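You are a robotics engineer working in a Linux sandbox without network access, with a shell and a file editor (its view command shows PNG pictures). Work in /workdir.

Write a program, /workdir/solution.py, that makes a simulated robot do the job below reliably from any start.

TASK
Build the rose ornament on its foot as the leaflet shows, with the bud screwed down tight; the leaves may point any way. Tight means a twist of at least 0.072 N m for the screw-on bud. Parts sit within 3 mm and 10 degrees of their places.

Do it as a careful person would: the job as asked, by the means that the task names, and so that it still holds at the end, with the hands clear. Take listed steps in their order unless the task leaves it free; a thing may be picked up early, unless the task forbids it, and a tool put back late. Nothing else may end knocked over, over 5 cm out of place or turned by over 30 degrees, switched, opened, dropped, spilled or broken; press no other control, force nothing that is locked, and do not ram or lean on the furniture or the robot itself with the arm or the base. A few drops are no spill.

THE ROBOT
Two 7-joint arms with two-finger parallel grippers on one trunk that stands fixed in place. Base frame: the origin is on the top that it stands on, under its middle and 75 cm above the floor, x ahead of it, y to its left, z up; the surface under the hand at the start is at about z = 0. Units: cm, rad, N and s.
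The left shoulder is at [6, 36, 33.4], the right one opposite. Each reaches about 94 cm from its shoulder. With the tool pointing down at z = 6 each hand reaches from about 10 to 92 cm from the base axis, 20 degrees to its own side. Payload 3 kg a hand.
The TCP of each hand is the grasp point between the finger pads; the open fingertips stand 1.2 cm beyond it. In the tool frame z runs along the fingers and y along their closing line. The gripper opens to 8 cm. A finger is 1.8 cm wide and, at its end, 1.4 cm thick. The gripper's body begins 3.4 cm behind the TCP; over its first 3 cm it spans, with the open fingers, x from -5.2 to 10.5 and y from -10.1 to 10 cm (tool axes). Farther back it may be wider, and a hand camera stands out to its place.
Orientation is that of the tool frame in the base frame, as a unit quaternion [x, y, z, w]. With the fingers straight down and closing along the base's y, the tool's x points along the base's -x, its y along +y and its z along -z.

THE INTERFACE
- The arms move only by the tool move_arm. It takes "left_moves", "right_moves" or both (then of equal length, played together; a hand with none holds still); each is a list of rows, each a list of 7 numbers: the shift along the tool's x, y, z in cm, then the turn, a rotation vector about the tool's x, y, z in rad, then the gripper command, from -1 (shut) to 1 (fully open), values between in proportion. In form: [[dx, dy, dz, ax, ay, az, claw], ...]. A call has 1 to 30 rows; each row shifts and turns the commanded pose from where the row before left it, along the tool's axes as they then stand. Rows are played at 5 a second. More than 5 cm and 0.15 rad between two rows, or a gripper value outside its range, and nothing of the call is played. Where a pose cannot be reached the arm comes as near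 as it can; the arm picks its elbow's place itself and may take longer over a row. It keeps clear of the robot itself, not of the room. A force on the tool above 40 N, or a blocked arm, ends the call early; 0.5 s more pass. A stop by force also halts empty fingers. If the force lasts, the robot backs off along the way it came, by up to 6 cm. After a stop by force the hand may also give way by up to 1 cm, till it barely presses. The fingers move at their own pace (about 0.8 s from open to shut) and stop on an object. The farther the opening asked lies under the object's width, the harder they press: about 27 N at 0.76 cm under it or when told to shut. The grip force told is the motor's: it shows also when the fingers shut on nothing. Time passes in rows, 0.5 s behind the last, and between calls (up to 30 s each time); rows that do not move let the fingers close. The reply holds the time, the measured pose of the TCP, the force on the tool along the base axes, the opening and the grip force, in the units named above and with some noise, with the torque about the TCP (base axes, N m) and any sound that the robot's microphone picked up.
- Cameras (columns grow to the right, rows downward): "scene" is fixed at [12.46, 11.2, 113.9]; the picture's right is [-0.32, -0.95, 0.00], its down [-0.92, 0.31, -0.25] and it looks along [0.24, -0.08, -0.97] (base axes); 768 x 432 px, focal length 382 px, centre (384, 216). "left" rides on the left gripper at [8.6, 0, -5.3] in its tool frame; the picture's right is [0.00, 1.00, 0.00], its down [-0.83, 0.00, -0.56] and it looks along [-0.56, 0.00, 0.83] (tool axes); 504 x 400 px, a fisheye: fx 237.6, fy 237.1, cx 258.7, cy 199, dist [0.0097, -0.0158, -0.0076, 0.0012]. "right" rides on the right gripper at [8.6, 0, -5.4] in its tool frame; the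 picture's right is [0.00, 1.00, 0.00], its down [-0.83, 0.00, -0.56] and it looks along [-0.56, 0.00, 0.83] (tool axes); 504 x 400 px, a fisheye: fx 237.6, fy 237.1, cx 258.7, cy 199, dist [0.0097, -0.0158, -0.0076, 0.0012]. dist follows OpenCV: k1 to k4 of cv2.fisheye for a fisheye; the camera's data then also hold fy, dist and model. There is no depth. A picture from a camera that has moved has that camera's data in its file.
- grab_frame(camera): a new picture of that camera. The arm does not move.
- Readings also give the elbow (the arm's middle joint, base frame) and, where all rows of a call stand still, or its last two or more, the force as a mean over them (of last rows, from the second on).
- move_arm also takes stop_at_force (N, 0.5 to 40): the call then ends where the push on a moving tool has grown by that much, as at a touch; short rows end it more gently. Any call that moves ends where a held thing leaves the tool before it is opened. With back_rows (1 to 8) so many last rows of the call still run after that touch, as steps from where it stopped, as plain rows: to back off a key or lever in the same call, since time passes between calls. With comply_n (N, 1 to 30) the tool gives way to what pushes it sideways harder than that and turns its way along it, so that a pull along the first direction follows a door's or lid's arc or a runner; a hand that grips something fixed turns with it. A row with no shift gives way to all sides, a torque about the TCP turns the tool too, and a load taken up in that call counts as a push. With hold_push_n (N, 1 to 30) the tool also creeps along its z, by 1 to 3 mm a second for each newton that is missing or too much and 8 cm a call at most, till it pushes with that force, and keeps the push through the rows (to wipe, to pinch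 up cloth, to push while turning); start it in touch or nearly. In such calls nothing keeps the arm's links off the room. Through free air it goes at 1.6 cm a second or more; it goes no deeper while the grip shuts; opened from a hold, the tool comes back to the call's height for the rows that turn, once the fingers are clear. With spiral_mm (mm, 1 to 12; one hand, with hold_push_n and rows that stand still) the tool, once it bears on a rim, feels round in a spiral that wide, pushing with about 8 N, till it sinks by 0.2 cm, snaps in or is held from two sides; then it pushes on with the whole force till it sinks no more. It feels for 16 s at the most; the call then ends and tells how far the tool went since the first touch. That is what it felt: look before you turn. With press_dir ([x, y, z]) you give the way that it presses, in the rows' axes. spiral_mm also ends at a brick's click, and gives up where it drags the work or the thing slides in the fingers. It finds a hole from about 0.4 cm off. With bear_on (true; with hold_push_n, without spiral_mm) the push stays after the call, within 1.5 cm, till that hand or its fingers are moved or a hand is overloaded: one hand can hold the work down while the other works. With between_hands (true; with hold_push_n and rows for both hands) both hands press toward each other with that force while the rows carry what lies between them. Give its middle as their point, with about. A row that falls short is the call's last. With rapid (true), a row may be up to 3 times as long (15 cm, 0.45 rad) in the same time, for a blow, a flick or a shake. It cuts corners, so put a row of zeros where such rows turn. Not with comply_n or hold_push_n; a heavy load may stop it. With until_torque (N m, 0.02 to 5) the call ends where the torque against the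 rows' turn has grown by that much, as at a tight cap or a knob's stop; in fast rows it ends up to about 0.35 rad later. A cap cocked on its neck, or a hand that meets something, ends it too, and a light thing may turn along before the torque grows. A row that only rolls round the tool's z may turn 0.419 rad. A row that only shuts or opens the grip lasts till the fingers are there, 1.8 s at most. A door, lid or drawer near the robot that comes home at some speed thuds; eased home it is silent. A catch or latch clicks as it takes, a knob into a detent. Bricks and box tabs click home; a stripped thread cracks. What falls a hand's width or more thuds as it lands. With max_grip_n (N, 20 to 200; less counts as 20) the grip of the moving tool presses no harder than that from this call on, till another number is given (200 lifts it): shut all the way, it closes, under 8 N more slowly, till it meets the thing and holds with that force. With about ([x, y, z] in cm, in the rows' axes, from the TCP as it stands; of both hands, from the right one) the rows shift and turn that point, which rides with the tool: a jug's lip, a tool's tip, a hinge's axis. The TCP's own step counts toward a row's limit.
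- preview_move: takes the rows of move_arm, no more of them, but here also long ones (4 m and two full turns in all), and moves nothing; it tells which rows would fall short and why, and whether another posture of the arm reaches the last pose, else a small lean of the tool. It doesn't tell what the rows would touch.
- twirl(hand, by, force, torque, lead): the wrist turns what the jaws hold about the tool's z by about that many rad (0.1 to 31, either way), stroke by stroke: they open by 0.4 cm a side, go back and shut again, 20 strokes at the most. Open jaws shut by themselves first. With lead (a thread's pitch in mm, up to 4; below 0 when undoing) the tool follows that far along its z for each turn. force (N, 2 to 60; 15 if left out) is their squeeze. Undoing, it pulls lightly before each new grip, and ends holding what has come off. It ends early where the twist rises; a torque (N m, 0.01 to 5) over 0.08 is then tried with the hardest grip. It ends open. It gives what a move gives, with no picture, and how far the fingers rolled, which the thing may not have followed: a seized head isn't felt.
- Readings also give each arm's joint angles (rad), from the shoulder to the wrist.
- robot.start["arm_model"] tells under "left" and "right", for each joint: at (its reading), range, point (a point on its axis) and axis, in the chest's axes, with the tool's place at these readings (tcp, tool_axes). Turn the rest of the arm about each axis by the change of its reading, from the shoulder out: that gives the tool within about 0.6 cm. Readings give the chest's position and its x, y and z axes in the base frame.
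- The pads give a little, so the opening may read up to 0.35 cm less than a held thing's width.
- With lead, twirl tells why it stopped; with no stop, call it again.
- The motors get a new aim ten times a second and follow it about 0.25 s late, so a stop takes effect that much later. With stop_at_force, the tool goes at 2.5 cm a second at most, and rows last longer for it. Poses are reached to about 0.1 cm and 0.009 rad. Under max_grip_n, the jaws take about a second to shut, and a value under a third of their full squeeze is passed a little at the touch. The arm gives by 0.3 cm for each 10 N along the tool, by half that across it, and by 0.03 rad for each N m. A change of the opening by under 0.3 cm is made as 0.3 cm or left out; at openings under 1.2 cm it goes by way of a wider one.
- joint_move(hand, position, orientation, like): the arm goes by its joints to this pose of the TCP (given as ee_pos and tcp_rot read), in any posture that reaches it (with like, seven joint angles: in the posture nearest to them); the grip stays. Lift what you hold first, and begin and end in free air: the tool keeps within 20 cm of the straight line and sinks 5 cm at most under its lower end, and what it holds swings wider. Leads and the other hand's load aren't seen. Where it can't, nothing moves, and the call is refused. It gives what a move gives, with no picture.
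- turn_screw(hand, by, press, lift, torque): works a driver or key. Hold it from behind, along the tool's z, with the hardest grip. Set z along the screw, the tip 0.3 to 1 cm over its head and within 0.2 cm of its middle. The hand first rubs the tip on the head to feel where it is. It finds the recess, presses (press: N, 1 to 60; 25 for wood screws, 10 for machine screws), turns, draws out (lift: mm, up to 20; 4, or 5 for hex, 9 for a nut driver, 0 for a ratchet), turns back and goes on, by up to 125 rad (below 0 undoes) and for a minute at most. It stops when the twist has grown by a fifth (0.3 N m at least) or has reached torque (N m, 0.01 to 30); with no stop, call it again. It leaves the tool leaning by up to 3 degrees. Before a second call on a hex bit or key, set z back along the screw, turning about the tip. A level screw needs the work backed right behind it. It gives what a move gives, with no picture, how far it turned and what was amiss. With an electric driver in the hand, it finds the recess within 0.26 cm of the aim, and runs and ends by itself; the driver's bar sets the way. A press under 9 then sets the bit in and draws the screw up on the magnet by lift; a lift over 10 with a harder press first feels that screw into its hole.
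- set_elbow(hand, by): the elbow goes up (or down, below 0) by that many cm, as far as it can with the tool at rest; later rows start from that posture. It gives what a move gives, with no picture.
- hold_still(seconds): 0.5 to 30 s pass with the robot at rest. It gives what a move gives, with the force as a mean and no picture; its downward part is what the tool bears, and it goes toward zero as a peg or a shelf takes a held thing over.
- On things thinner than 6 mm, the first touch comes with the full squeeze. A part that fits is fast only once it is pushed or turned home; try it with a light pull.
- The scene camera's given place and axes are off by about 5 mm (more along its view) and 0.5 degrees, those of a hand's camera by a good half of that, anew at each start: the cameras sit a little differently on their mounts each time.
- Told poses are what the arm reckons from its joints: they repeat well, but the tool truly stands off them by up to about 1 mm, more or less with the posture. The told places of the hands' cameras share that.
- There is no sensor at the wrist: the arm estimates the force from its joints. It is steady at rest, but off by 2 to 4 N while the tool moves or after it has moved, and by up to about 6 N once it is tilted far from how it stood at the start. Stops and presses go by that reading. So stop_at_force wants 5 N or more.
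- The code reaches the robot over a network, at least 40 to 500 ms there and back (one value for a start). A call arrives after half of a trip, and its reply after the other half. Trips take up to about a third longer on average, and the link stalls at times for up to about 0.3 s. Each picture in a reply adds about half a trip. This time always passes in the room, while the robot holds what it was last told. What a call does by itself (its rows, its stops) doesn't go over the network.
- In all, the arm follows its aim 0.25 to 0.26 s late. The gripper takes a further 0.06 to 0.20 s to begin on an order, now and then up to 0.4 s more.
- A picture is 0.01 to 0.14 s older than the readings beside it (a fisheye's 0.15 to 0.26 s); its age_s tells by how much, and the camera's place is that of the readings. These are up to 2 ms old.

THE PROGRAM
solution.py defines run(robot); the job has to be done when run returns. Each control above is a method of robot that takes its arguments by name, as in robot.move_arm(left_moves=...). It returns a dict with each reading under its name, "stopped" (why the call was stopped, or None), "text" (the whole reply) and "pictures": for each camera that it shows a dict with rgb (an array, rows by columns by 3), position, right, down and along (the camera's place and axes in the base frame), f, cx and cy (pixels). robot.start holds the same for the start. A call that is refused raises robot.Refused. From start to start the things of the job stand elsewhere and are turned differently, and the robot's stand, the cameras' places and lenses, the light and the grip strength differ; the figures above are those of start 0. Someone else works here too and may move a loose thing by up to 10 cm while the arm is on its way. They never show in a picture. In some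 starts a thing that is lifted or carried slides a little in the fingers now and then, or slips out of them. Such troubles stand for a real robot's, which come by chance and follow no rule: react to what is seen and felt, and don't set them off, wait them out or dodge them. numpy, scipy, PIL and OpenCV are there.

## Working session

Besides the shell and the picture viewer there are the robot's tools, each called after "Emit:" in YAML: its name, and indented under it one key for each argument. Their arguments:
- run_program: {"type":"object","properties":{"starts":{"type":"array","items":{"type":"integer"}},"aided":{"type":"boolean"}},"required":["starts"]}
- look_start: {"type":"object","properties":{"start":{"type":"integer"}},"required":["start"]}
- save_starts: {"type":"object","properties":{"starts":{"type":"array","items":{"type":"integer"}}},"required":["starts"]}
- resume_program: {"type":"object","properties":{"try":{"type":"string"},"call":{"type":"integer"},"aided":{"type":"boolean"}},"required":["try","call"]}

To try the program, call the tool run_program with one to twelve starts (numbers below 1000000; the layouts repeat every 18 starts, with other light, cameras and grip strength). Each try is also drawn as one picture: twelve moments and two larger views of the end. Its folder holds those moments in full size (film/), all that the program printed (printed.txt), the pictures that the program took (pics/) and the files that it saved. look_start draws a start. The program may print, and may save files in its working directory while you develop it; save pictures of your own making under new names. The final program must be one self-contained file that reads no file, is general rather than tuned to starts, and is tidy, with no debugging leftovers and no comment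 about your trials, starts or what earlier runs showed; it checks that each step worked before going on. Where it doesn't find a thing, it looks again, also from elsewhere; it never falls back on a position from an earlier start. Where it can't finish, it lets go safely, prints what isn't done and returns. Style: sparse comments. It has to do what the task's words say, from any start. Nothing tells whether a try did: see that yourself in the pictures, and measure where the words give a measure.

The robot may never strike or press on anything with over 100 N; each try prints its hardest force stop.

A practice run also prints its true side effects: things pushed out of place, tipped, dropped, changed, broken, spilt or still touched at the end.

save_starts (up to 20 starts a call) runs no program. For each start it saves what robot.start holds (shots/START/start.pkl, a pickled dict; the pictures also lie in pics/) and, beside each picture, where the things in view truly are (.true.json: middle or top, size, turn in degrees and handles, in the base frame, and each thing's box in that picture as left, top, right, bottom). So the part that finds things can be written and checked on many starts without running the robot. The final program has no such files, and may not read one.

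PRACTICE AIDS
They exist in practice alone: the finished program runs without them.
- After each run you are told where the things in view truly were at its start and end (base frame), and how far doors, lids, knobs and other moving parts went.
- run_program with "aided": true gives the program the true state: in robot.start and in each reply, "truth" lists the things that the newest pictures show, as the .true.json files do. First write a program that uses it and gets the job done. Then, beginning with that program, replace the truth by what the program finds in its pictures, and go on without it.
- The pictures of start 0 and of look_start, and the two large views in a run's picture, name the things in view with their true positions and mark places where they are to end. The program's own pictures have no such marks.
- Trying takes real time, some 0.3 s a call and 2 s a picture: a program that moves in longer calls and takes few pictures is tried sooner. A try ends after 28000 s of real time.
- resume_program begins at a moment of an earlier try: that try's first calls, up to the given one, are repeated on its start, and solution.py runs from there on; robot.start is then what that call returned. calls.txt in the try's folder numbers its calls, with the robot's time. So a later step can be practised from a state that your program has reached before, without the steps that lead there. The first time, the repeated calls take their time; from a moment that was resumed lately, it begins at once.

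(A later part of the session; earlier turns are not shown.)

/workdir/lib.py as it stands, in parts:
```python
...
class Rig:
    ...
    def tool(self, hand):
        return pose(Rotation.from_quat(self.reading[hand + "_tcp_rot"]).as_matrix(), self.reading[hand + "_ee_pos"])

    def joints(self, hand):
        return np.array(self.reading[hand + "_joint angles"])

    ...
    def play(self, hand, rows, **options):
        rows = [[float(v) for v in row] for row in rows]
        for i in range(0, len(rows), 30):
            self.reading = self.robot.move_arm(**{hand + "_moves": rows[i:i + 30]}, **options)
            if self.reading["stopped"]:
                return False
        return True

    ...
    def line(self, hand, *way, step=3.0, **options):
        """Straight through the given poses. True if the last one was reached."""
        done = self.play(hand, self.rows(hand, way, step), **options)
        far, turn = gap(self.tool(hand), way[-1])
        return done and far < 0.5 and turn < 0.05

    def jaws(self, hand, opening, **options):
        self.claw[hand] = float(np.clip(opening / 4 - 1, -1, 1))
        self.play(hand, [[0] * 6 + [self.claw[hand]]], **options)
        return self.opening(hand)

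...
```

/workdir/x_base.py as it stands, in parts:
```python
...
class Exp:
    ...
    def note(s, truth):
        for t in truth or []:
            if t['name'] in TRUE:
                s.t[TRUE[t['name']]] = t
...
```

Emit:
resume_program:
  try: "012_start0"
  call: 309
  aided: true

```text
start 0: the program ran to its end; ended at 637 s after 16 calls; force stops 0; side effects: rose small is still touched; picture: runs/013_start0/film.png
truly, at the start (base frame, cm): ornament foot middle [21.7, -1.9, 8.7], turned 71.0 degrees; long stem sleeve middle [20.0, 24.7, 2.9], turned -90.0 degrees; leaf collar middle [35.8, -14.5, 1.9], turned 8.0 degrees; short stem sleeve middle [31.1, -22.7, 2.2], turned -177.0 degrees; sepal star middle [22.1, 13.6, 1.7], turned -12.0 degrees; large petal cup middle [35.8, 38.7, 3.2], turned -127.0 degrees; medium petal cup middle [35.7, -36.6, 3.1], turned -112.0 degrees; small petal cup middle [33.4, 17.1, 2.9], turned -123.0 degrees; screw-on bud middle [21.5, -15.1, 2.5], turned 1.0 degrees; glue nozzle middle [48.0, -34.5, 16.9], turned to 120.0 degrees (shut 0.0, open 120.0); glue bottle collar middle [48.0, -34.5, 15.0], turned -128.0 degrees; bird house ornament middle [50.9, -60.7, 13.8], turned -144.0 degrees; glue bottle middle [48.0, -34.5, 7.8], turned -128.0 degrees; oval sign middle [50.0, -59.5, 9.1], turned -144.0 degrees; orange middle [64.7, -52.6, 10.6], turned -41.0 degrees; orange middle [67.4, -59.1, 16.4], turned -90.0 degrees
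truly, at the end (base frame, cm): ornament foot middle [21.5, -1.9, 8.7], turned 71.0 degrees; leaf collar middle [21.5, -1.9, 7.8], turned -57.0 degrees; large petal cup middle [21.3, -2.1, 15.0], turned 142.0 degrees; medium petal cup middle [21.3, -2.0, 16.1], turned -76.0 degrees; small petal cup middle [21.5, -1.9, 17.1], turned -150.0 degrees; screw-on bud middle [21.5, -1.9, 19.4], turned -96.0 degrees; narrow three-petal cone middle [42.9, 1.4, 2.7], its own corners [[40.3, 4.3, 0.2], [41.7, -2.4, 0.2], [45.4, -1.4, 0.2], [46.0, 4.1, 0.1]], 67% lying open; wide three-petal cone middle [43.2, 9.7, 1.8], its own corners [[39.7, 13.0, 1.6], [40.5, 5.7, 0.9], [42.3, 5.7, 3.0], [45.8, 10.3, 0.3]], 49% lying open; parts board middle [26.8, -27.7, 0.5], turned -93.0 degrees; wide two-petal cone middle [49.6, -3.6, 1.1], its own corners [[46.6, -2.8, 2.3], [48.6, -6.3, 0.1], [49.7, -7.0, 1.5], [51.4, -2.1, 0.4]], 47% lying open; parts board middle [26.1, 28.6, 0.5], turned -90.0 degrees; one-petal cone middle [54.1, -10.0, 0.6], its own corners [[52.4, -8.9, 1.3], [52.3, -11.1, 1.1], [55.7, -10.3, 0.2], [55.7, -9.9, 0.2]], 84% lying open; paper bud middle [52.0, -16.9, 0.4], its own corners [[50.4, -15.8, 0.5], [50.2, -17.2, 0.5], [53.5, -17.5, 0.2], [53.6, -17.1, 0.2]], 100% lying open; flattened three-petal cone middle [50.9, 18.6, 1.2], its own corners [[50.1, 20.8, 0.1], [47.4, 15.8, 0.0], [56.0, 14.2, 0.5], [50.5, 20.8, 0.3]], 62% lying open; narrow two-petal cone middle [57.2, -6.8, 0.7], its own corners [[54.7, -7.4, 1.5], [54.6, -7.5, 0.9], [57.1, -9.5, 1.1], [58.5, -5.5, 0.4]], 100% lying open; glue nozzle middle [48.0, -34.5, 16.9], turned to 120.0 degrees (shut 0.0, open 120.0)
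truly, parts that move: glue nozzle turns from 0 (shut) to 120 (open) degrees: 120 at the start, 120 to 120 on the way, 120 at the end
```

```bash
cd /workdir && cat runs/013*/log.txt | cut -c1-420
```

```text
['clock: 580.2', 'fingers rolled: 4.485', 'strokes: 4', 'stopped: the twist at the wrist rose to the torque asked for'] ['stopped', 'text', 'clock', 'fingers rolled', 'strokes', 'truth', 'pictures']
  raw [21.56 -1.92 20.44] F [-2.3, -0.8, -1.4] M [0.12, -0.41, 0.07] w 4.72 0.1 the twist at the wrist rose to the torque asked for [None, None, None, None] t 580.2 None
  twirl [21.56 -1.92 20.44] F [-2.3, -0.7, -1.3] M [0.13, -0.41, 0.08] w 4.72 0.2 None [[21.6, -1.9, 19.4], -90.0, 0, [16.3, 22.5]] t 581.4 None
  foot [21.56 -1.92 20.44] F [-2.3, -0.7, -1.3] M [0.13, -0.41, 0.08] w 4.72 0.2 None [[21.6, -1.9, 8.7], 68.0, 0, [0.0, 17.5]] t 581.4 None
['clock: 594.2', 'fingers rolled: 0.0', 'strokes: 2', 'stopped: the twist at the wrist rose to the torque asked for'] ['stopped', 'text', 'clock', 'fingers rolled', 'strokes', 'truth', 'pictures']
  raw [21.56 -1.92 20.43] F [-0.3, -0.3, 0.2] M [0.04, -0.15, -0.03] w 4.72 0.1 the twist at the wrist rose to the torque asked for [None, None, None, None] t 594.2 None
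  twirl [21.56 -1.92 20.43] F [-0.3, -0.3, 0.1] M [0.03, -0.12, -0.03] w 4.72 0.1 None [[21.6, -1.9, 19.4], -92.0, 0, [16.3, 22.5]] t 595.3 None
  foot [21.56 -1.92 20.43] F [-0.3, -0.3, 0.1] M [0.03, -0.12, -0.03] w 4.72 0.1 None [[21.6, -1.9, 8.7], 69.0, 0, [0.0, 17.5]] t 595.3 None
['clock: 607.8', 'fingers rolled: 0.0', 'strokes: 2', 'stopped: the twist at the wrist rose to the torque asked for'] ['stopped', 'text', 'clock', 'fingers rolled', 'strokes', 'truth', 'pictures']
  raw [21.52 -1.93 20.43] F [-1.1, 1.3, -0.2] M [-0.13, -0.17, -0.06] w 4.72 0.1 the twist at the wrist rose to the torque asked for [None, None, None, None] t 607.8 None
  twirl [21.52 -1.93 20.43] F [-1.1, 1.3, -0.2] M [-0.11, -0.18, -0.07] w 4.72 0.1 None [[21.5, -1.9, 19.4], -93.0, 0, [16.3, 22.5]] t 609.0 None
  foot [21.52 -1.93 20.43] F [-1.1, 1.3, -0.2] M [-0.11, -0.18, -0.07] w 4.72 0.1 None [[21.5, -1.9, 8.7], 69.0, 0, [0.0, 17.5]] t 609.0 None
['clock: 621.7', 'fingers rolled: 0.0', 'strokes: 2', 'stopped: the twist at the wrist rose to the torque asked for'] ['stopped', 'text', 'clock', 'fingers rolled', 'strokes', 'truth', 'pictures']
  raw [21.51 -1.92 20.42] F [0.9, -1.5, -0.8] M [0.17, -0.03, 0.07] w 4.72 0.2 the twist at the wrist rose to the torque asked for [None, None, None, None] t 621.7 None
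  twirl [21.51 -1.92 20.42] F [0.9, -1.5, -0.7] M [0.2, -0.03, 0.07] w 4.72 0.0 None [[21.5, -1.9, 19.4], -93.0, 0, [16.3, 22.5]] t 622.9 None
  foot [21.51 -1.92 20.42] F [0.9, -1.5, -0.7] M [0.2, -0.03, 0.07] w 4.72 0.0 None [[21.5, -1.9, 8.7], 70.0, 0, [0.0, 17.5]] t 622.9 None
['clock: 635.5', 'fingers rolled: 0.017', 'strokes: 2', 'stopped: the twist at the wrist rose to the torque asked for'] ['stopped', 'text', 'clock', 'fingers rolled', 'strokes', 'truth', 'pictures']
  raw [21.47 -1.93 20.41] F [-0.4, 0.2, -1.2] M [0.01, -0.11, 0.07] w 4.72 0.1 the twist at the wrist rose to the torque asked for [None, None, None, None] t 635.5 None
  twirl [21.47 -1.93 20.42] F [-0.3, 0.1, -1.2] M [0.0, -0.12, 0.06] w 4.72 0.1 None [[21.5, -1.9, 19.4], -96.0, 0, [16.3, 22.5]] t 636.6 None
  foot [21.47 -1.93 20.42] F [-0.3, 0.1, -1.2] M [0.0, -0.12, 0.06] w 4.72 0.1 None [[21.5, -1.9, 8.7], 71.0, 0, [0.0, 17.5]] t 636.6 None
```

```bash
cd /workdir && cat > x_screw.py <<'E'
def run(robot):
    e = Exp(robot); rig = e.rig; hand = 'left'
    T = rig.tool(hand); T[:3, 3] = [21.7, -1.9, 21.4]
    rig.line(hand, T)
    def state(tag):
        r = robot.grab_frame(camera=hand); e.note(r.get('truth'))
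        g = rig.reading
        print(tag, 'q7 %.3f' % rig.joints(hand)[6], 'Mz', g['left_moment'][2], 'F', g['left_wrist_force'], 'bud', e.t['bud']['yaw'], e.t['bud']['foot_top_z'], 'foot', e.t['foot']['yaw'], e.t['foot']['centre'], 'w', g['left_grip_width'], [l for l in g['text'].split('\n') if not l.startswith(('left', 'right', 'chest', 'clock'))])
    rig.reading = robot.twirl(hand=hand, by=3.3, force=15, torque=0.1, lead=1.4)
    state('twirl')
    rig.jaws(hand, 0, max_grip_n=30)
    state('grip')
    for k in range(26):
        a = 0.15 if k < 4 else 0.06
        rig.play(hand, [[0, 0, a * 0.022, 0, 0, a, -1]] + [[0] * 6 + [-1]] * 3)
        state('turn')
    for k in range(14):
        rig.play(hand, [[0, 0, 0, 0, 0, -0.04, -1]] + [[0] * 6 + [-1]] * 3)
        state('back')
E
cat lib.py x_base.py x_screw.py > solution.py
```

```text
(no output)
```

Emit:
resume_program:
  try: "012_start0"
  call: 309
  aided: true

```text
start 0: the program ran to its end; ended at 626 s after 86 calls; force stops 0; side effects: rose bud is still touched; picture: runs/014_start0/film.png
truly, at the start (base frame, cm): ornament foot middle [21.7, -1.9, 8.7], turned 71.0 degrees; long stem sleeve middle [20.0, 24.7, 2.9], turned -90.0 degrees; leaf collar middle [35.8, -14.5, 1.9], turned 8.0 degrees; short stem sleeve middle [31.1, -22.7, 2.2], turned -177.0 degrees; sepal star middle [22.1, 13.6, 1.7], turned -12.0 degrees; large petal cup middle [35.8, 38.7, 3.2], turned -127.0 degrees; medium petal cup middle [35.7, -36.6, 3.1], turned -112.0 degrees; small petal cup middle [33.4, 17.1, 2.9], turned -123.0 degrees; screw-on bud middle [21.5, -15.1, 2.5], turned 1.0 degrees; glue nozzle middle [48.0, -34.5, 16.9], turned to 120.0 degrees (shut 0.0, open 120.0);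 glue bottle collar middle [48.0, -34.5, 15.0], turned -128.0 degrees; bird house ornament middle [50.9, -60.7, 13.8], turned -144.0 degrees; glue bottle middle [48.0, -34.5, 7.8], turned -128.0 degrees; oval sign middle [50.0, -59.5, 9.1], turned -144.0 degrees; orange middle [64.7, -52.6, 10.6], turned -41.0 degrees; orange middle [67.4, -59.1, 16.4], turned -90.0 degrees
truly, at the end (base frame, cm): ornament foot middle [21.0, -1.8, 8.8], turned 60.0 degrees; leaf collar middle [21.0, -1.7, 7.9], turned -68.0 degrees; large petal cup middle [20.9, -2.0, 15.1], turned 131.0 degrees; medium petal cup middle [20.9, -1.9, 16.2], turned -84.0 degrees; small petal cup middle [21.1, -1.9, 17.2], turned -156.0 degrees; screw-on bud middle [21.1, -1.9, 19.5], turned -73.0 degrees; narrow three-petal cone middle [42.9, 1.4, 2.7], its own corners [[40.3, 4.3, 0.2], [41.7, -2.4, 0.2], [45.4, -1.4, 0.2], [46.0, 4.1, 0.1]], 67% lying open; wide three-petal cone middle [43.2, 9.7, 1.8], its own corners [[39.7, 13.0, 1.6], [40.5, 5.7, 0.9], [42.3, 5.7, 3.0], [45.8, 10.3, 0.3]], 49% lying open; parts board middle [26.8, -27.7, 0.5], turned -93.0 degrees; wide two-petal cone middle [49.6, -3.6, 1.1], its own corners [[46.6, -2.8, 2.3], [48.6, -6.3, 0.1], [49.7, -7.0, 1.5], [51.4, -2.1, 0.4]], 47% lying open; parts board middle [26.1, 28.6, 0.5], turned -90.0 degrees; one-petal cone middle [54.1, -10.0, 0.6], its own corners [[52.4, -8.9, 1.3], [52.3, -11.1, 1.1], [55.7, -10.3, 0.2], [55.7, -9.9, 0.2]], 84% lying open; paper bud middle [52.0, -16.9, 0.4], its own corners [[50.4, -15.8, 0.5], [50.2, -17.2, 0.5], [53.5, -17.5, 0.2], [53.6, -17.1, 0.2]], 100% lying open; glue nozzle middle [48.0, -34.5, 16.9], turned to 120.0 degrees (shut 0.0, open 120.0); flattened three-petal cone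 middle [50.9, 18.6, 1.2], its own corners [[50.1, 20.8, 0.1], [47.4, 15.8, 0.0], [56.0, 14.2, 0.5], [50.5, 20.8, 0.3]], 62% lying open; narrow two-petal cone middle [57.2, -6.8, 0.7], its own corners [[54.7, -7.4, 1.5], [54.6, -7.5, 0.9], [57.1, -9.5, 1.1], [58.5, -5.5, 0.4]], 100% lying open
truly, parts that move: glue nozzle turns from 0 (shut) to 120 (open) degrees: 120 at the start, 120 to 120 on the way, 120 at the end
```

```bash
cd /workdir && cat runs/014*/log.txt | cut -c1-200
```

```text
twirl q7 -2.946 Mz 0.04 F [0.2, -1.7, -1.7] bud -9.0 [16.3, 22.5] foot 69.0 [21.7, -1.9, 8.7] w 4.72 ['fingers rolled: 3.299', 'strokes: 2']
grip q7 -2.948 Mz 0.04 F [0.5, -1.4, -1.6] bud -9.0 [16.3, 22.5] foot 69.0 [21.7, -1.9, 8.7] w 2.99 []
turn q7 -3.093 Mz -0.02 F [-0.3, -1.3, -1.0] bud -17.0 [16.3, 22.5] foot 69.0 [21.7, -1.9, 8.7] w 2.99 []
turn q7 -3.236 Mz 0.04 F [0.4, -2.0, -0.4] bud -26.0 [16.3, 22.5] foot 69.0 [21.7, -1.9, 8.7] w 2.99 []
turn q7 -3.384 Mz 0.03 F [0.9, -0.6, -0.2] bud -34.0 [16.3, 22.5] foot 69.0 [21.6, -1.9, 8.7] w 2.99 []
turn q7 -3.531 Mz 0.05 F [-0.2, -1.8, -1.2] bud -43.0 [16.3, 22.5] foot 69.0 [21.6, -1.9, 8.7] w 2.99 []
turn q7 -3.590 Mz -0.03 F [1.9, -1.2, -0.4] bud -47.0 [16.3, 22.5] foot 69.0 [21.6, -1.9, 8.7] w 2.99 []
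turn q7 -3.644 Mz 0.05 F [2.5, -1.6, -0.6] bud -50.0 [16.3, 22.5] foot 69.0 [21.6, -1.9, 8.7] w 2.99 []
turn q7 -3.644 Mz 0.07 F [0.9, -0.7, -2.0] bud -53.0 [16.3, 22.5] foot 69.0 [21.6, -1.9, 8.7] w 2.99 []
turn q7 -3.644 Mz 0.11 F [0.4, -1.9, -0.6] bud -57.0 [16.3, 22.5] foot 69.0 [21.6, -1.9, 8.7] w 2.99 []
turn q7 -3.644 Mz 0.12 F [0.8, -2.1, -1.7] bud -60.0 [16.3, 22.5] foot 69.0 [21.6, -1.9, 8.7] w 2.99 []
turn q7 -3.637 Mz 0.09 F [0.5, -1.8, -1.2] bud -64.0 [16.3, 22.5] foot 69.0 [21.6, -1.9, 8.7] w 2.99 []
turn q7 -3.643 Mz 0.01 F [1.2, -1.4, -0.8] bud -67.0 [16.3, 22.5] foot 69.0 [21.6, -1.9, 8.7] w 2.99 []
turn q7 -3.639 Mz 0.01 F [2.0, -1.5, -0.1] bud -70.0 [16.3, 22.5] foot 68.0 [21.5, -2.0, 8.8] w 2.99 []
turn q7 -3.648 Mz 0.03 F [1.7, -2.9, -1.1] bud -74.0 [16.3, 22.5] foot 67.0 [21.5, -2.0, 8.7] w 2.99 []
turn q7 -3.644 Mz 0.1 F [2.0, -1.6, -0.5] bud -77.0 [16.3, 22.5] foot 67.0 [21.5, -2.0, 8.7] w 2.99 []
turn q7 -3.643 Mz 0.09 F [1.1, -2.5, -1.6] bud -81.0 [16.3, 22.5] foot 66.0 [21.4, -2.0, 8.8] w 2.99 []
turn q7 -3.648 Mz 0.1 F [-3.3, -1.8, -0.2] bud -84.0 [16.3, 22.5] foot 65.0 [21.4, -2.0, 8.8] w 2.99 []
turn q7 -3.648 Mz 0.08 F [-2.6, -3.1, -1.0] bud -88.0 [16.3, 22.5] foot 65.0 [21.4, -2.0, 8.8] w 2.99 []
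turn q7 -3.643 Mz 0.01 F [-1.1, 1.8, -1.3] bud -91.0 [16.3, 22.5] foot 62.0 [21.4, -1.8, 8.7] w 2.99 []
turn q7 -3.643 Mz 0.0 F [1.8, 0.7, -0.2] bud -94.0 [16.3, 22.5] foot 59.0 [21.6, -1.9, 8.8] w 2.99 []
turn q7 -3.639 Mz 0.03 F [-1.2, -2.8, 0.4] bud -98.0 [16.3, 22.5] foot 56.0 [21.4, -1.9, 8.7] w 2.99 []
turn q7 -3.644 Mz -0.01 F [-2.2, 0.5, -0.9] bud -101.0 [16.3, 22.5] foot 53.0 [21.4, -1.8, 8.8] w 2.99 []
turn q7 -3.644 Mz 0.06 F [1.1, -1.9, -0.5] bud -105.0 [16.3, 22.5] foot 50.0 [21.5, -1.9, 8.8] w 2.99 []
turn q7 -3.643 Mz 0.01 F [1.8, -1.7, -1.2] bud -105.0 [16.3, 22.5] foot 50.0 [21.5, -1.9, 8.8] w 2.99 []
turn q7 -3.639 Mz 0.01 F [2.5, -0.9, -1.1] bud -105.0 [16.3, 22.6] foot 50.0 [21.4, -1.9, 8.8] w 2.99 []
turn q7 -3.643 Mz 0.04 F [2.2, -0.9, -1.3] bud -105.0 [16.3, 22.6] foot 49.0 [21.4, -2.0, 8.8] w 2.99 []
turn q7 -3.644 Mz 0.11 F [3.5, -2.1, -1.9] bud -105.0 [16.3, 22.6] foot 49.0 [21.3, -2.0, 8.8] w 2.99 []
back q7 -3.609 Mz 0.1 F [4.1, -1.0, -1.1] bud -103.0 [16.3, 22.6] foot 51.0 [21.3, -1.9, 8.8] w 2.99 []
back q7 -3.576 Mz 0.03 F [1.3, 2.5, -0.2] bud -101.0 [16.3, 22.6] foot 53.0 [21.2, -1.8, 8.8] w 2.99 []
back q7 -3.538 Mz 0.04 F [0.4, 1.8, -0.6] bud -98.0 [16.3, 22.6] foot 56.0 [21.1, -1.7, 8.8] w 2.99 []
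back q7 -3.503 Mz 0.01 F [0.1, 2.3, 0.5] bud -96.0 [16.3, 22.6] foot 56.0 [21.1, -1.7, 8.8] w 2.99 []
back q7 -3.468 Mz 0.07 F [-0.7, 1.5, -1.2] bud -94.0 [16.3, 22.6] foot 56.0 [21.1, -1.7, 8.8] w 2.99 []
back q7 -3.440 Mz 0.05 F [0.1, 0.4, -0.8] bud -92.0 [16.3, 22.6] foot 56.0 [21.1, -1.7, 8.8] w 2.99 []
back q7 -3.403 Mz -0.06 F [-1.4, 2.2, 0.3] bud -89.0 [16.3, 22.6] foot 58.0 [21.0, -1.7, 8.8] w 2.99 []
back q7 -3.368 Mz -0.05 F [-0.9, 2.1, -0.6] bud -87.0 [16.3, 22.6] foot 59.0 [21.0, -1.7, 8.8] w 2.99 []
back q7 -3.332 Mz 0.02 F [-2.0, 2.1, -1.5] bud -85.0 [16.3, 22.6] foot 59.0 [20.9, -1.7, 8.8] w 2.99 []
back q7 -3.292 Mz -0.02 F [-2.6, 1.9, -1.7] bud -82.0 [16.3, 22.6] foot 59.0 [21.0, -1.7, 8.8] w 2.99 []
back q7 -3.253 Mz 0.04 F [-2.1, 1.4, 0.2] bud -80.0 [16.3, 22.6] foot 59.0 [21.0, -1.7, 8.8] w 2.99 []
back q7 -3.217 Mz 0.05 F [-1.3, 0.7, 0.5] bud -78.0 [16.3, 22.6] foot 59.0 [21.0, -1.7, 8.8] w 2.99 []
back q7 -3.178 Mz 0.1 F [-1.0, 2.1, 0.4] bud -75.0 [16.3, 22.6] foot 60.0 [21.0, -1.8, 8.8] w 2.99 []
back q7 -3.136 Mz 0.08 F [-1.1, 1.2, 0.4] bud -73.0 [16.3, 22.6] foot 60.0 [21.0, -1.8, 8.8] w 2.99 []
```

```bash
cd /workdir; ls; wc -l src/*.py; cat src/a_geo.py src/b_kin.py src/c_cam.py
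```

```text
__pycache__
ba.py
ba1.pkl
ba_init.pkl
ba_init.py
base.py
build_data.py
data.py
lib.py
m0.png
m1.png
m2.png
mk.sh
pics
runs
shapes0.py
shots
solution.py
src
start0
t_bud0.py
t_col.py
t_fing.py
t_fit0.py
t_kin.py
t_ov.py
t_show.py
t_stem0.py
t_yaw.py
truth.py
truths.txt
viz.py
x_base.py
x_data.py
x_phys.py
x_phys2.py
x_probe.py
x_screw.py
   79 src/a_geo.py
  101 src/b_kin.py
  114 src/c_cam.py
  157 src/d_rig.py
  143 src/e_shape.py
   64 src/f_fit.py
   26 src/g_parts.py
  684 total
import math

import cv2
import numpy as np
from scipy import ndimage
from scipy.spatial import cKDTree
from scipy.spatial.transform import Rotation

X, Y, Z = np.eye(3)
DEG = math.pi / 180
FIFTH = 2 * math.pi / 5
HANDS = ("left", "right")


def other(hand):
    return HANDS[hand == "left"]


def unit(v):
    v = np.asarray(v, float)
    return v / (np.linalg.norm(v, axis=-1, keepdims=True) + 1e-12)


def rot(vector):
    return Rotation.from_rotvec(vector).as_matrix()


def rotvec(matrix):
    return Rotation.from_matrix(matrix).as_rotvec()


def pose(turn=None, at=(0, 0, 0)):
    T = np.eye(4)
    if turn is not None:
        T[:3, :3] = turn
    T[:3, 3] = at
    return T


def inv(T):
    return np.linalg.inv(T)


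def apply(T, points):
    return np.asarray(points, float) @ np.swapaxes(T[..., :3, :3], -1, -2) + T[..., None, :3, 3]


def shifted(T, by):
    T = np.array(T)
    T[..., :3, 3] += by
    return T


def frame(z, y):
    """Axes with the given z, and y as near to the given one as can be."""
    z = unit(z)
    x = unit(np.cross(y, z))
    return np.column_stack([x, np.cross(z, x), z])


def heading(angle):
    return np.array([math.cos(angle), math.sin(angle), 0.0])


def angle_between(a, b):
    return math.acos(float(np.clip(unit(a) @ unit(b), -1, 1)))


def wrap(angle, period=2 * math.pi):
    return (angle + period / 2) % period - period / 2


def gap(A, B):
    return np.linalg.norm(A[:3, 3] - B[:3, 3]), np.linalg.norm(rotvec(A[:3, :3].T @ B[:3, :3]))


def blend(A, B, share):
    turn = A[:3, :3] @ rot(share * rotvec(A[:3, :3].T @ B[:3, :3]))
    return pose(turn, A[:3, 3] + share * (B[:3, 3] - A[:3, 3]))


class Arm:
    """Kinematics of one arm, and balls that enclose its links."""

    def __init__(self, start, hand):
        model = start["arm_model"][hand]
        chest, axes = np.array(start["chest position"]), np.array(start["chest axes"])
        self.at = np.array(model["at"])
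        self.low, self.high = np.array(model["range"]).T
        self.point = np.array(model["point"]) @ axes + chest
        self.axis = unit(np.array(model["axis"]) @ axes)
        tool_axes = np.array(model["tool_axes"]) @ axes
        self.tool = pose(frame(tool_axes[2], tool_axes[1]), np.array(model["tcp"]) @ axes + chest)
        self.shoulder = self.point[0]
        self.side = np.sign(self.shoulder[1])
        self.link, self.centre, self.radius = self._balls()

    def _balls(self):
        p, a = self.point, self.axis
        upper = unit(p[2] - p[0])
        fore = a[4] * np.sign(a[4] @ (p[4] - p[3]))
        tool = self.tool
        balls = [(0, p[0] - h * Z, r) for h, r in ((29, 10.5), (23, 9.5), (17, 9.0), (11, 9.0), (5, 9.0))]
        balls += [(0, p[0] - 27 * Z - 8 * X, 11.5)]
        balls += [(1, p[0] + s * a[1], 6.5) for s in (-7, 0, 7)]
        balls += [(2, p[0] + s * upper, 6.5) for s in (8, 16, 24)]
        balls += [(3, p[3] + s * a[3], 6.5) for s in (-5.5, 0, 5.5)]
        balls += [(4, p[4] - s * fore, 6.2) for s in (33, 27, 21)]
        balls += [(5, p[4] - s * fore - t * a[5], r) for s, t, r in ((15, 6, 4.5), (8, 8, 4.5), (0, 7, 5.5))]
        balls += [(6, p[4], 5.5)]
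        balls += [(7, apply(tool, [[0, 0, -z]])[0], 5.2) for z in (25, 19, 13)]
        balls += [(7, apply(tool, [[0, y, -7]])[0], 4.0) for y in (-7, -2.5, 2.5, 7)]
        balls += [(7, apply(tool, [[8.6, 0, -6]])[0], 2.8), (7, apply(tool, [[4, 0, -8.5]])[0], 2.5)]
        balls += [(7, apply(tool, [[0, y, -1]])[0], 2.2) for y in (-4, 0, 4)]
        return (np.array(column) for column in zip(*balls))

    def links(self, q):
        """The motion of every link from the posture in which the model was given."""
        q = np.atleast_2d(q)
        chain = [np.tile(np.eye(4), (len(q), 1, 1))]
        for j in range(7):
            step = chain[0].copy()
            K = np.cross(np.eye(3), self.axis[j])
            d = (q[:, j] - self.at[j])[:, None, None]
            step[:, :3, :3] += np.sin(d) * K + (1 - np.cos(d)) * (K @ K)
            step[:, :3, 3] = self.point[j] - step[:, :3, :3] @ self.point[j]
            chain.append(chain[-1] @ step)
        return np.stack(chain, 1)

    def tool_at(self, q):
        return self.links(q)[:, 7] @ self.tool

    def balls(self, q):
        M = self.links(q)[:, self.link]
        return np.einsum("nbij,bj->nbi", M[..., :3, :3], self.centre) + M[..., :3, 3]

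    def slack(self, q):
        """Each posture's distance to the nearest end of a joint's range; the elbow needs less."""
        room = np.minimum(q - self.low, self.high - q)
        return (room * [1, 1, 1, 2.5, 1, 1, 1]).min(-1)

    def solve(self, goals, q, rounds=45, relax=True):
        """Postures that reach the goals, found from q. Returns them and which ones got there."""
        q = np.array(q, float)
        for i in range(rounds):
            M = self.links(q)
            T = M[:, 7] @ self.tool
            axes = np.einsum("njab,jb->nja", M[:, :7, :3, :3], self.axis)
            points = np.einsum("njab,jb->nja", M[:, :7, :3, :3], self.point) + M[:, :7, :3, 3]
            turn = rotvec(goals[:, :3, :3] @ np.swapaxes(T[:, :3, :3], 1, 2))
            error = np.concatenate([(goals[:, :3, 3] - T[:, :3, 3]) / 30, turn], 1)
            J = np.swapaxes(np.concatenate([np.cross(axes, T[:, None, :3, 3] - points) / 30, axes], 2), 1, 2)
            pull = np.zeros_like(q)
            if relax and i < rounds - 8:
                pull = np.maximum(0, self.low + 0.5 - q) - np.maximum(0, q - self.high + 0.5)
                pull[:, 3] = 0
                pull[:, 2] -= 0.25 * q[:, 2]
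            rest = error - np.einsum("nij,nj->ni", J, pull)
            gain = np.linalg.solve(J @ np.swapaxes(J, 1, 2) + 1e-3 * np.eye(6), rest[..., None])[..., 0]
            step = np.einsum("nij,ni->nj", J, gain) + pull
            step *= np.minimum(1, 0.4 / (np.abs(step).max(1, keepdims=True) + 1e-9))
            q = np.clip(q + step, self.low + 0.02, self.high - 0.02)
        return q, np.abs(error).max(1) < 2e-3

    def postures(self, goals):
        """For each goal the easiest posture with the elbow up, and whether there is one."""
        goals = np.asarray(goals)
        wrist = goals[:, :3, 3] - 20 * goals[:, :3, 2] - self.shoulder
        seeds = np.tile([0, 0.1, 0, 2.1, 0, 0.9, 0], (len(goals), 3, 1)).astype(float)
        seeds[..., 0] = (np.arctan2(wrist[:, 1], wrist[:, 0]) * self.axis[0, 2])[:, None]
        seeds[..., 6] = self.low[6] + (self.high[6] - self.low[6]) * np.array([0.17, 0.5, 0.83])
        q, found = self.solve(np.repeat(goals, 3, 0), seeds.reshape(-1, 7))
        strain = np.where(found, self.strain(q), np.inf).reshape(-1, 3)
        best = strain.argmin(1)
        rows = np.arange(len(goals))
        return q.reshape(-1, 3, 7)[rows, best], np.isfinite(strain[rows, best])

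    def strain(self, q):
        near_end = np.maximum(0, 0.5 - self.slack(q))
        return 8 * near_end ** 2 + 0.3 * q[:, 2] ** 2 + 0.15 * q[:, 4] ** 2 + np.maximum(0, 0.9 - q[:, 3]) ** 2


def tints(rgb):
    logs = np.log(cv2.GaussianBlur(rgb.astype(np.float32), (0, 0), 0.7) + 3)
    return np.stack([logs[..., 0] - logs[..., 1], logs[..., 2] - logs[..., 1]], -1)


def commonest(values):
    centre = np.median(values, 0)
    for reach in (0.15, 0.08, 0.05, 0.04, 0.04, 0.04):
        apart = np.linalg.norm(values - centre, axis=1)
        centre = values[apart <= max(reach, apart.min())].mean(0)
    return centre


def ramp(values, low, high):
    return np.clip((values - low) / (high - low), 0, 1).astype(np.float32)


def sample(image, pixels):
    pixels = np.asarray(pixels, np.float32)
    flat = pixels.reshape(-1, 2)
    padded = np.zeros((-(-len(flat) // 1024) * 1024 or 1024, 2), np.float32)
    padded[:len(flat)] = flat
    out = cv2.remap(image, padded.reshape(-1, 1024, 2), None, cv2.INTER_LINEAR, borderMode=cv2.BORDER_REPLICATE)
    return out.reshape((-1,) + image.shape[2:])[:len(flat)].reshape(pixels.shape[:-1] + image.shape[2:])


# A finger as boxes: half its width, then from and to outward of the pad's face, then from and to along the tool.
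FINGER = np.array([[0.9, 0.0, 1.45, -0.8, 1.2], [1.0, 0.6, 2.2, -1.8, -0.6], [1.05, 1.2, 2.65, -3.5, -1.6],
                   [1.05, 0.0, 2.65, -4.5, -3.0]])


def finger_boxes(opening):
    boxes = []
    for half, inner, outer, back, front in FINGER:
        boxes.append([[-half, opening / 2 + inner, back], [half, opening / 2 + outer, front]])
        boxes.append([[-half, -opening / 2 - outer, back], [half, -opening / 2 - inner, front]])
    return np.array(boxes)


class View:
    """One picture of a hand's fisheye, with the camera's pose corrected for its mount."""

    def __init__(self, picture, tool, opening, mount, table_tint):
        self.rgb = np.asarray(picture["rgb"])
        self.told = pose(frame(picture["along"], picture["down"]), picture["position"])
        self.T = self.told @ mount
        self.tool, self.opening, self.table_tint = tool, opening, table_tint
        self.focal = np.array([picture["f"], picture["fy"]])
        self.middle = np.array([picture["cx"], picture["cy"]])
        self.dist = np.array(picture["dist"])
        self.size = np.array(self.rgb.shape[1::-1])
        self.smooth = cv2.GaussianBlur(self.rgb.astype(np.float32), (0, 0), 0.6)
        self._masks = {}

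    @property
    def eye(self):
        return self.T[:3, 3]

    def _spread(self, theta):
        k, t = self.dist, theta * theta
        return 1 + t * (k[0] + t * (k[1] + t * (k[2] + t * k[3])))

    def project(self, points):
        c = (np.asarray(points, float) - self.eye) @ self.T[:3, :3]
        r = np.hypot(c[..., 0], c[..., 1]) + 1e-9
        theta = np.arctan2(r, c[..., 2])
        scale = theta * self._spread(np.minimum(theta, 1.3)) / r
        return self.middle + self.focal * c[..., :2] * scale[..., None]

    def rays(self, pixels):
        d = (np.asarray(pixels, float) - self.middle) / self.focal
        r = np.linalg.norm(d, axis=-1) + 1e-9
        theta = r
        for _ in range(4):
            theta = r / self._spread(theta)
        local = np.concatenate([d * (np.sin(theta) / r)[..., None], np.cos(theta)[..., None]], -1)
        return local @ self.T[:3, :3].T

    def on_level(self, pixels, z):
        rays = self.rays(pixels)
        return self.eye + rays * ((z - self.eye[2]) / np.minimum(rays[..., 2], -1e-3))[..., None]

    def framed(self, pixels):
        inside = ((pixels > 3) & (pixels < self.size - 4)).all(-1)
        return inside & (np.linalg.norm(pixels - self.middle, axis=-1) < 0.99 * self.focal[0])

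    def sees(self, points, margin=0.12):
        """Which points are in the picture and not behind the camera's own hand."""
        back = inv(self.tool)
        eye, local = apply(back, [self.eye])[0], apply(back, points)
        boxes = np.concatenate([finger_boxes(self.opening), [[[-3.2, -10.3, -12], [2.2, 10.3, -3.6]]]])
        way = local - eye
        way[np.abs(way) < 1e-9] = 1e-9
        a = (boxes[:, 0] - margin - eye) / way[:, None]
        b = (boxes[:, 1] + margin - eye) / way[:, None]
        enter, leave = np.minimum(a, b).max(-1), np.maximum(a, b).min(-1)
        return self.framed(self.project(points)) & ~((enter < leave) & (enter < 1) & (leave > 0)).any(1)

    def mask(self, colour):
        """How much each pixel has the named colour, judged against the table's own."""
        if not self._masks:
            red, blue = np.moveaxis(tints(self.rgb) - self.table_tint, -1, 0)
            purple, pale = 0.8 * red + 0.6 * blue, 0.8 * blue - 0.6 * red
            lit = ramp(self.smooth.max(-1), 10, 22)
            plain = ramp(-np.abs(purple), -0.13, -0.08)
            pink = ramp(blue + 0.33 * red, 0.12, 0.21) * ramp(red, 0.06, 0.16) * lit
            self._masks = {"green": ramp(-purple, 0.13, 0.29) * lit,
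                           "pink": pink,
                           "crimson": pink * ramp(purple, 0.3, 0.6),
                           "white": plain * ramp(pale, 0.05, 0.13) * ramp(self.smooth.max(-1), 50, 70),
                           "wood": plain * ramp(-pale, -0.07, -0.03) * lit}
        return self._masks[colour]
```

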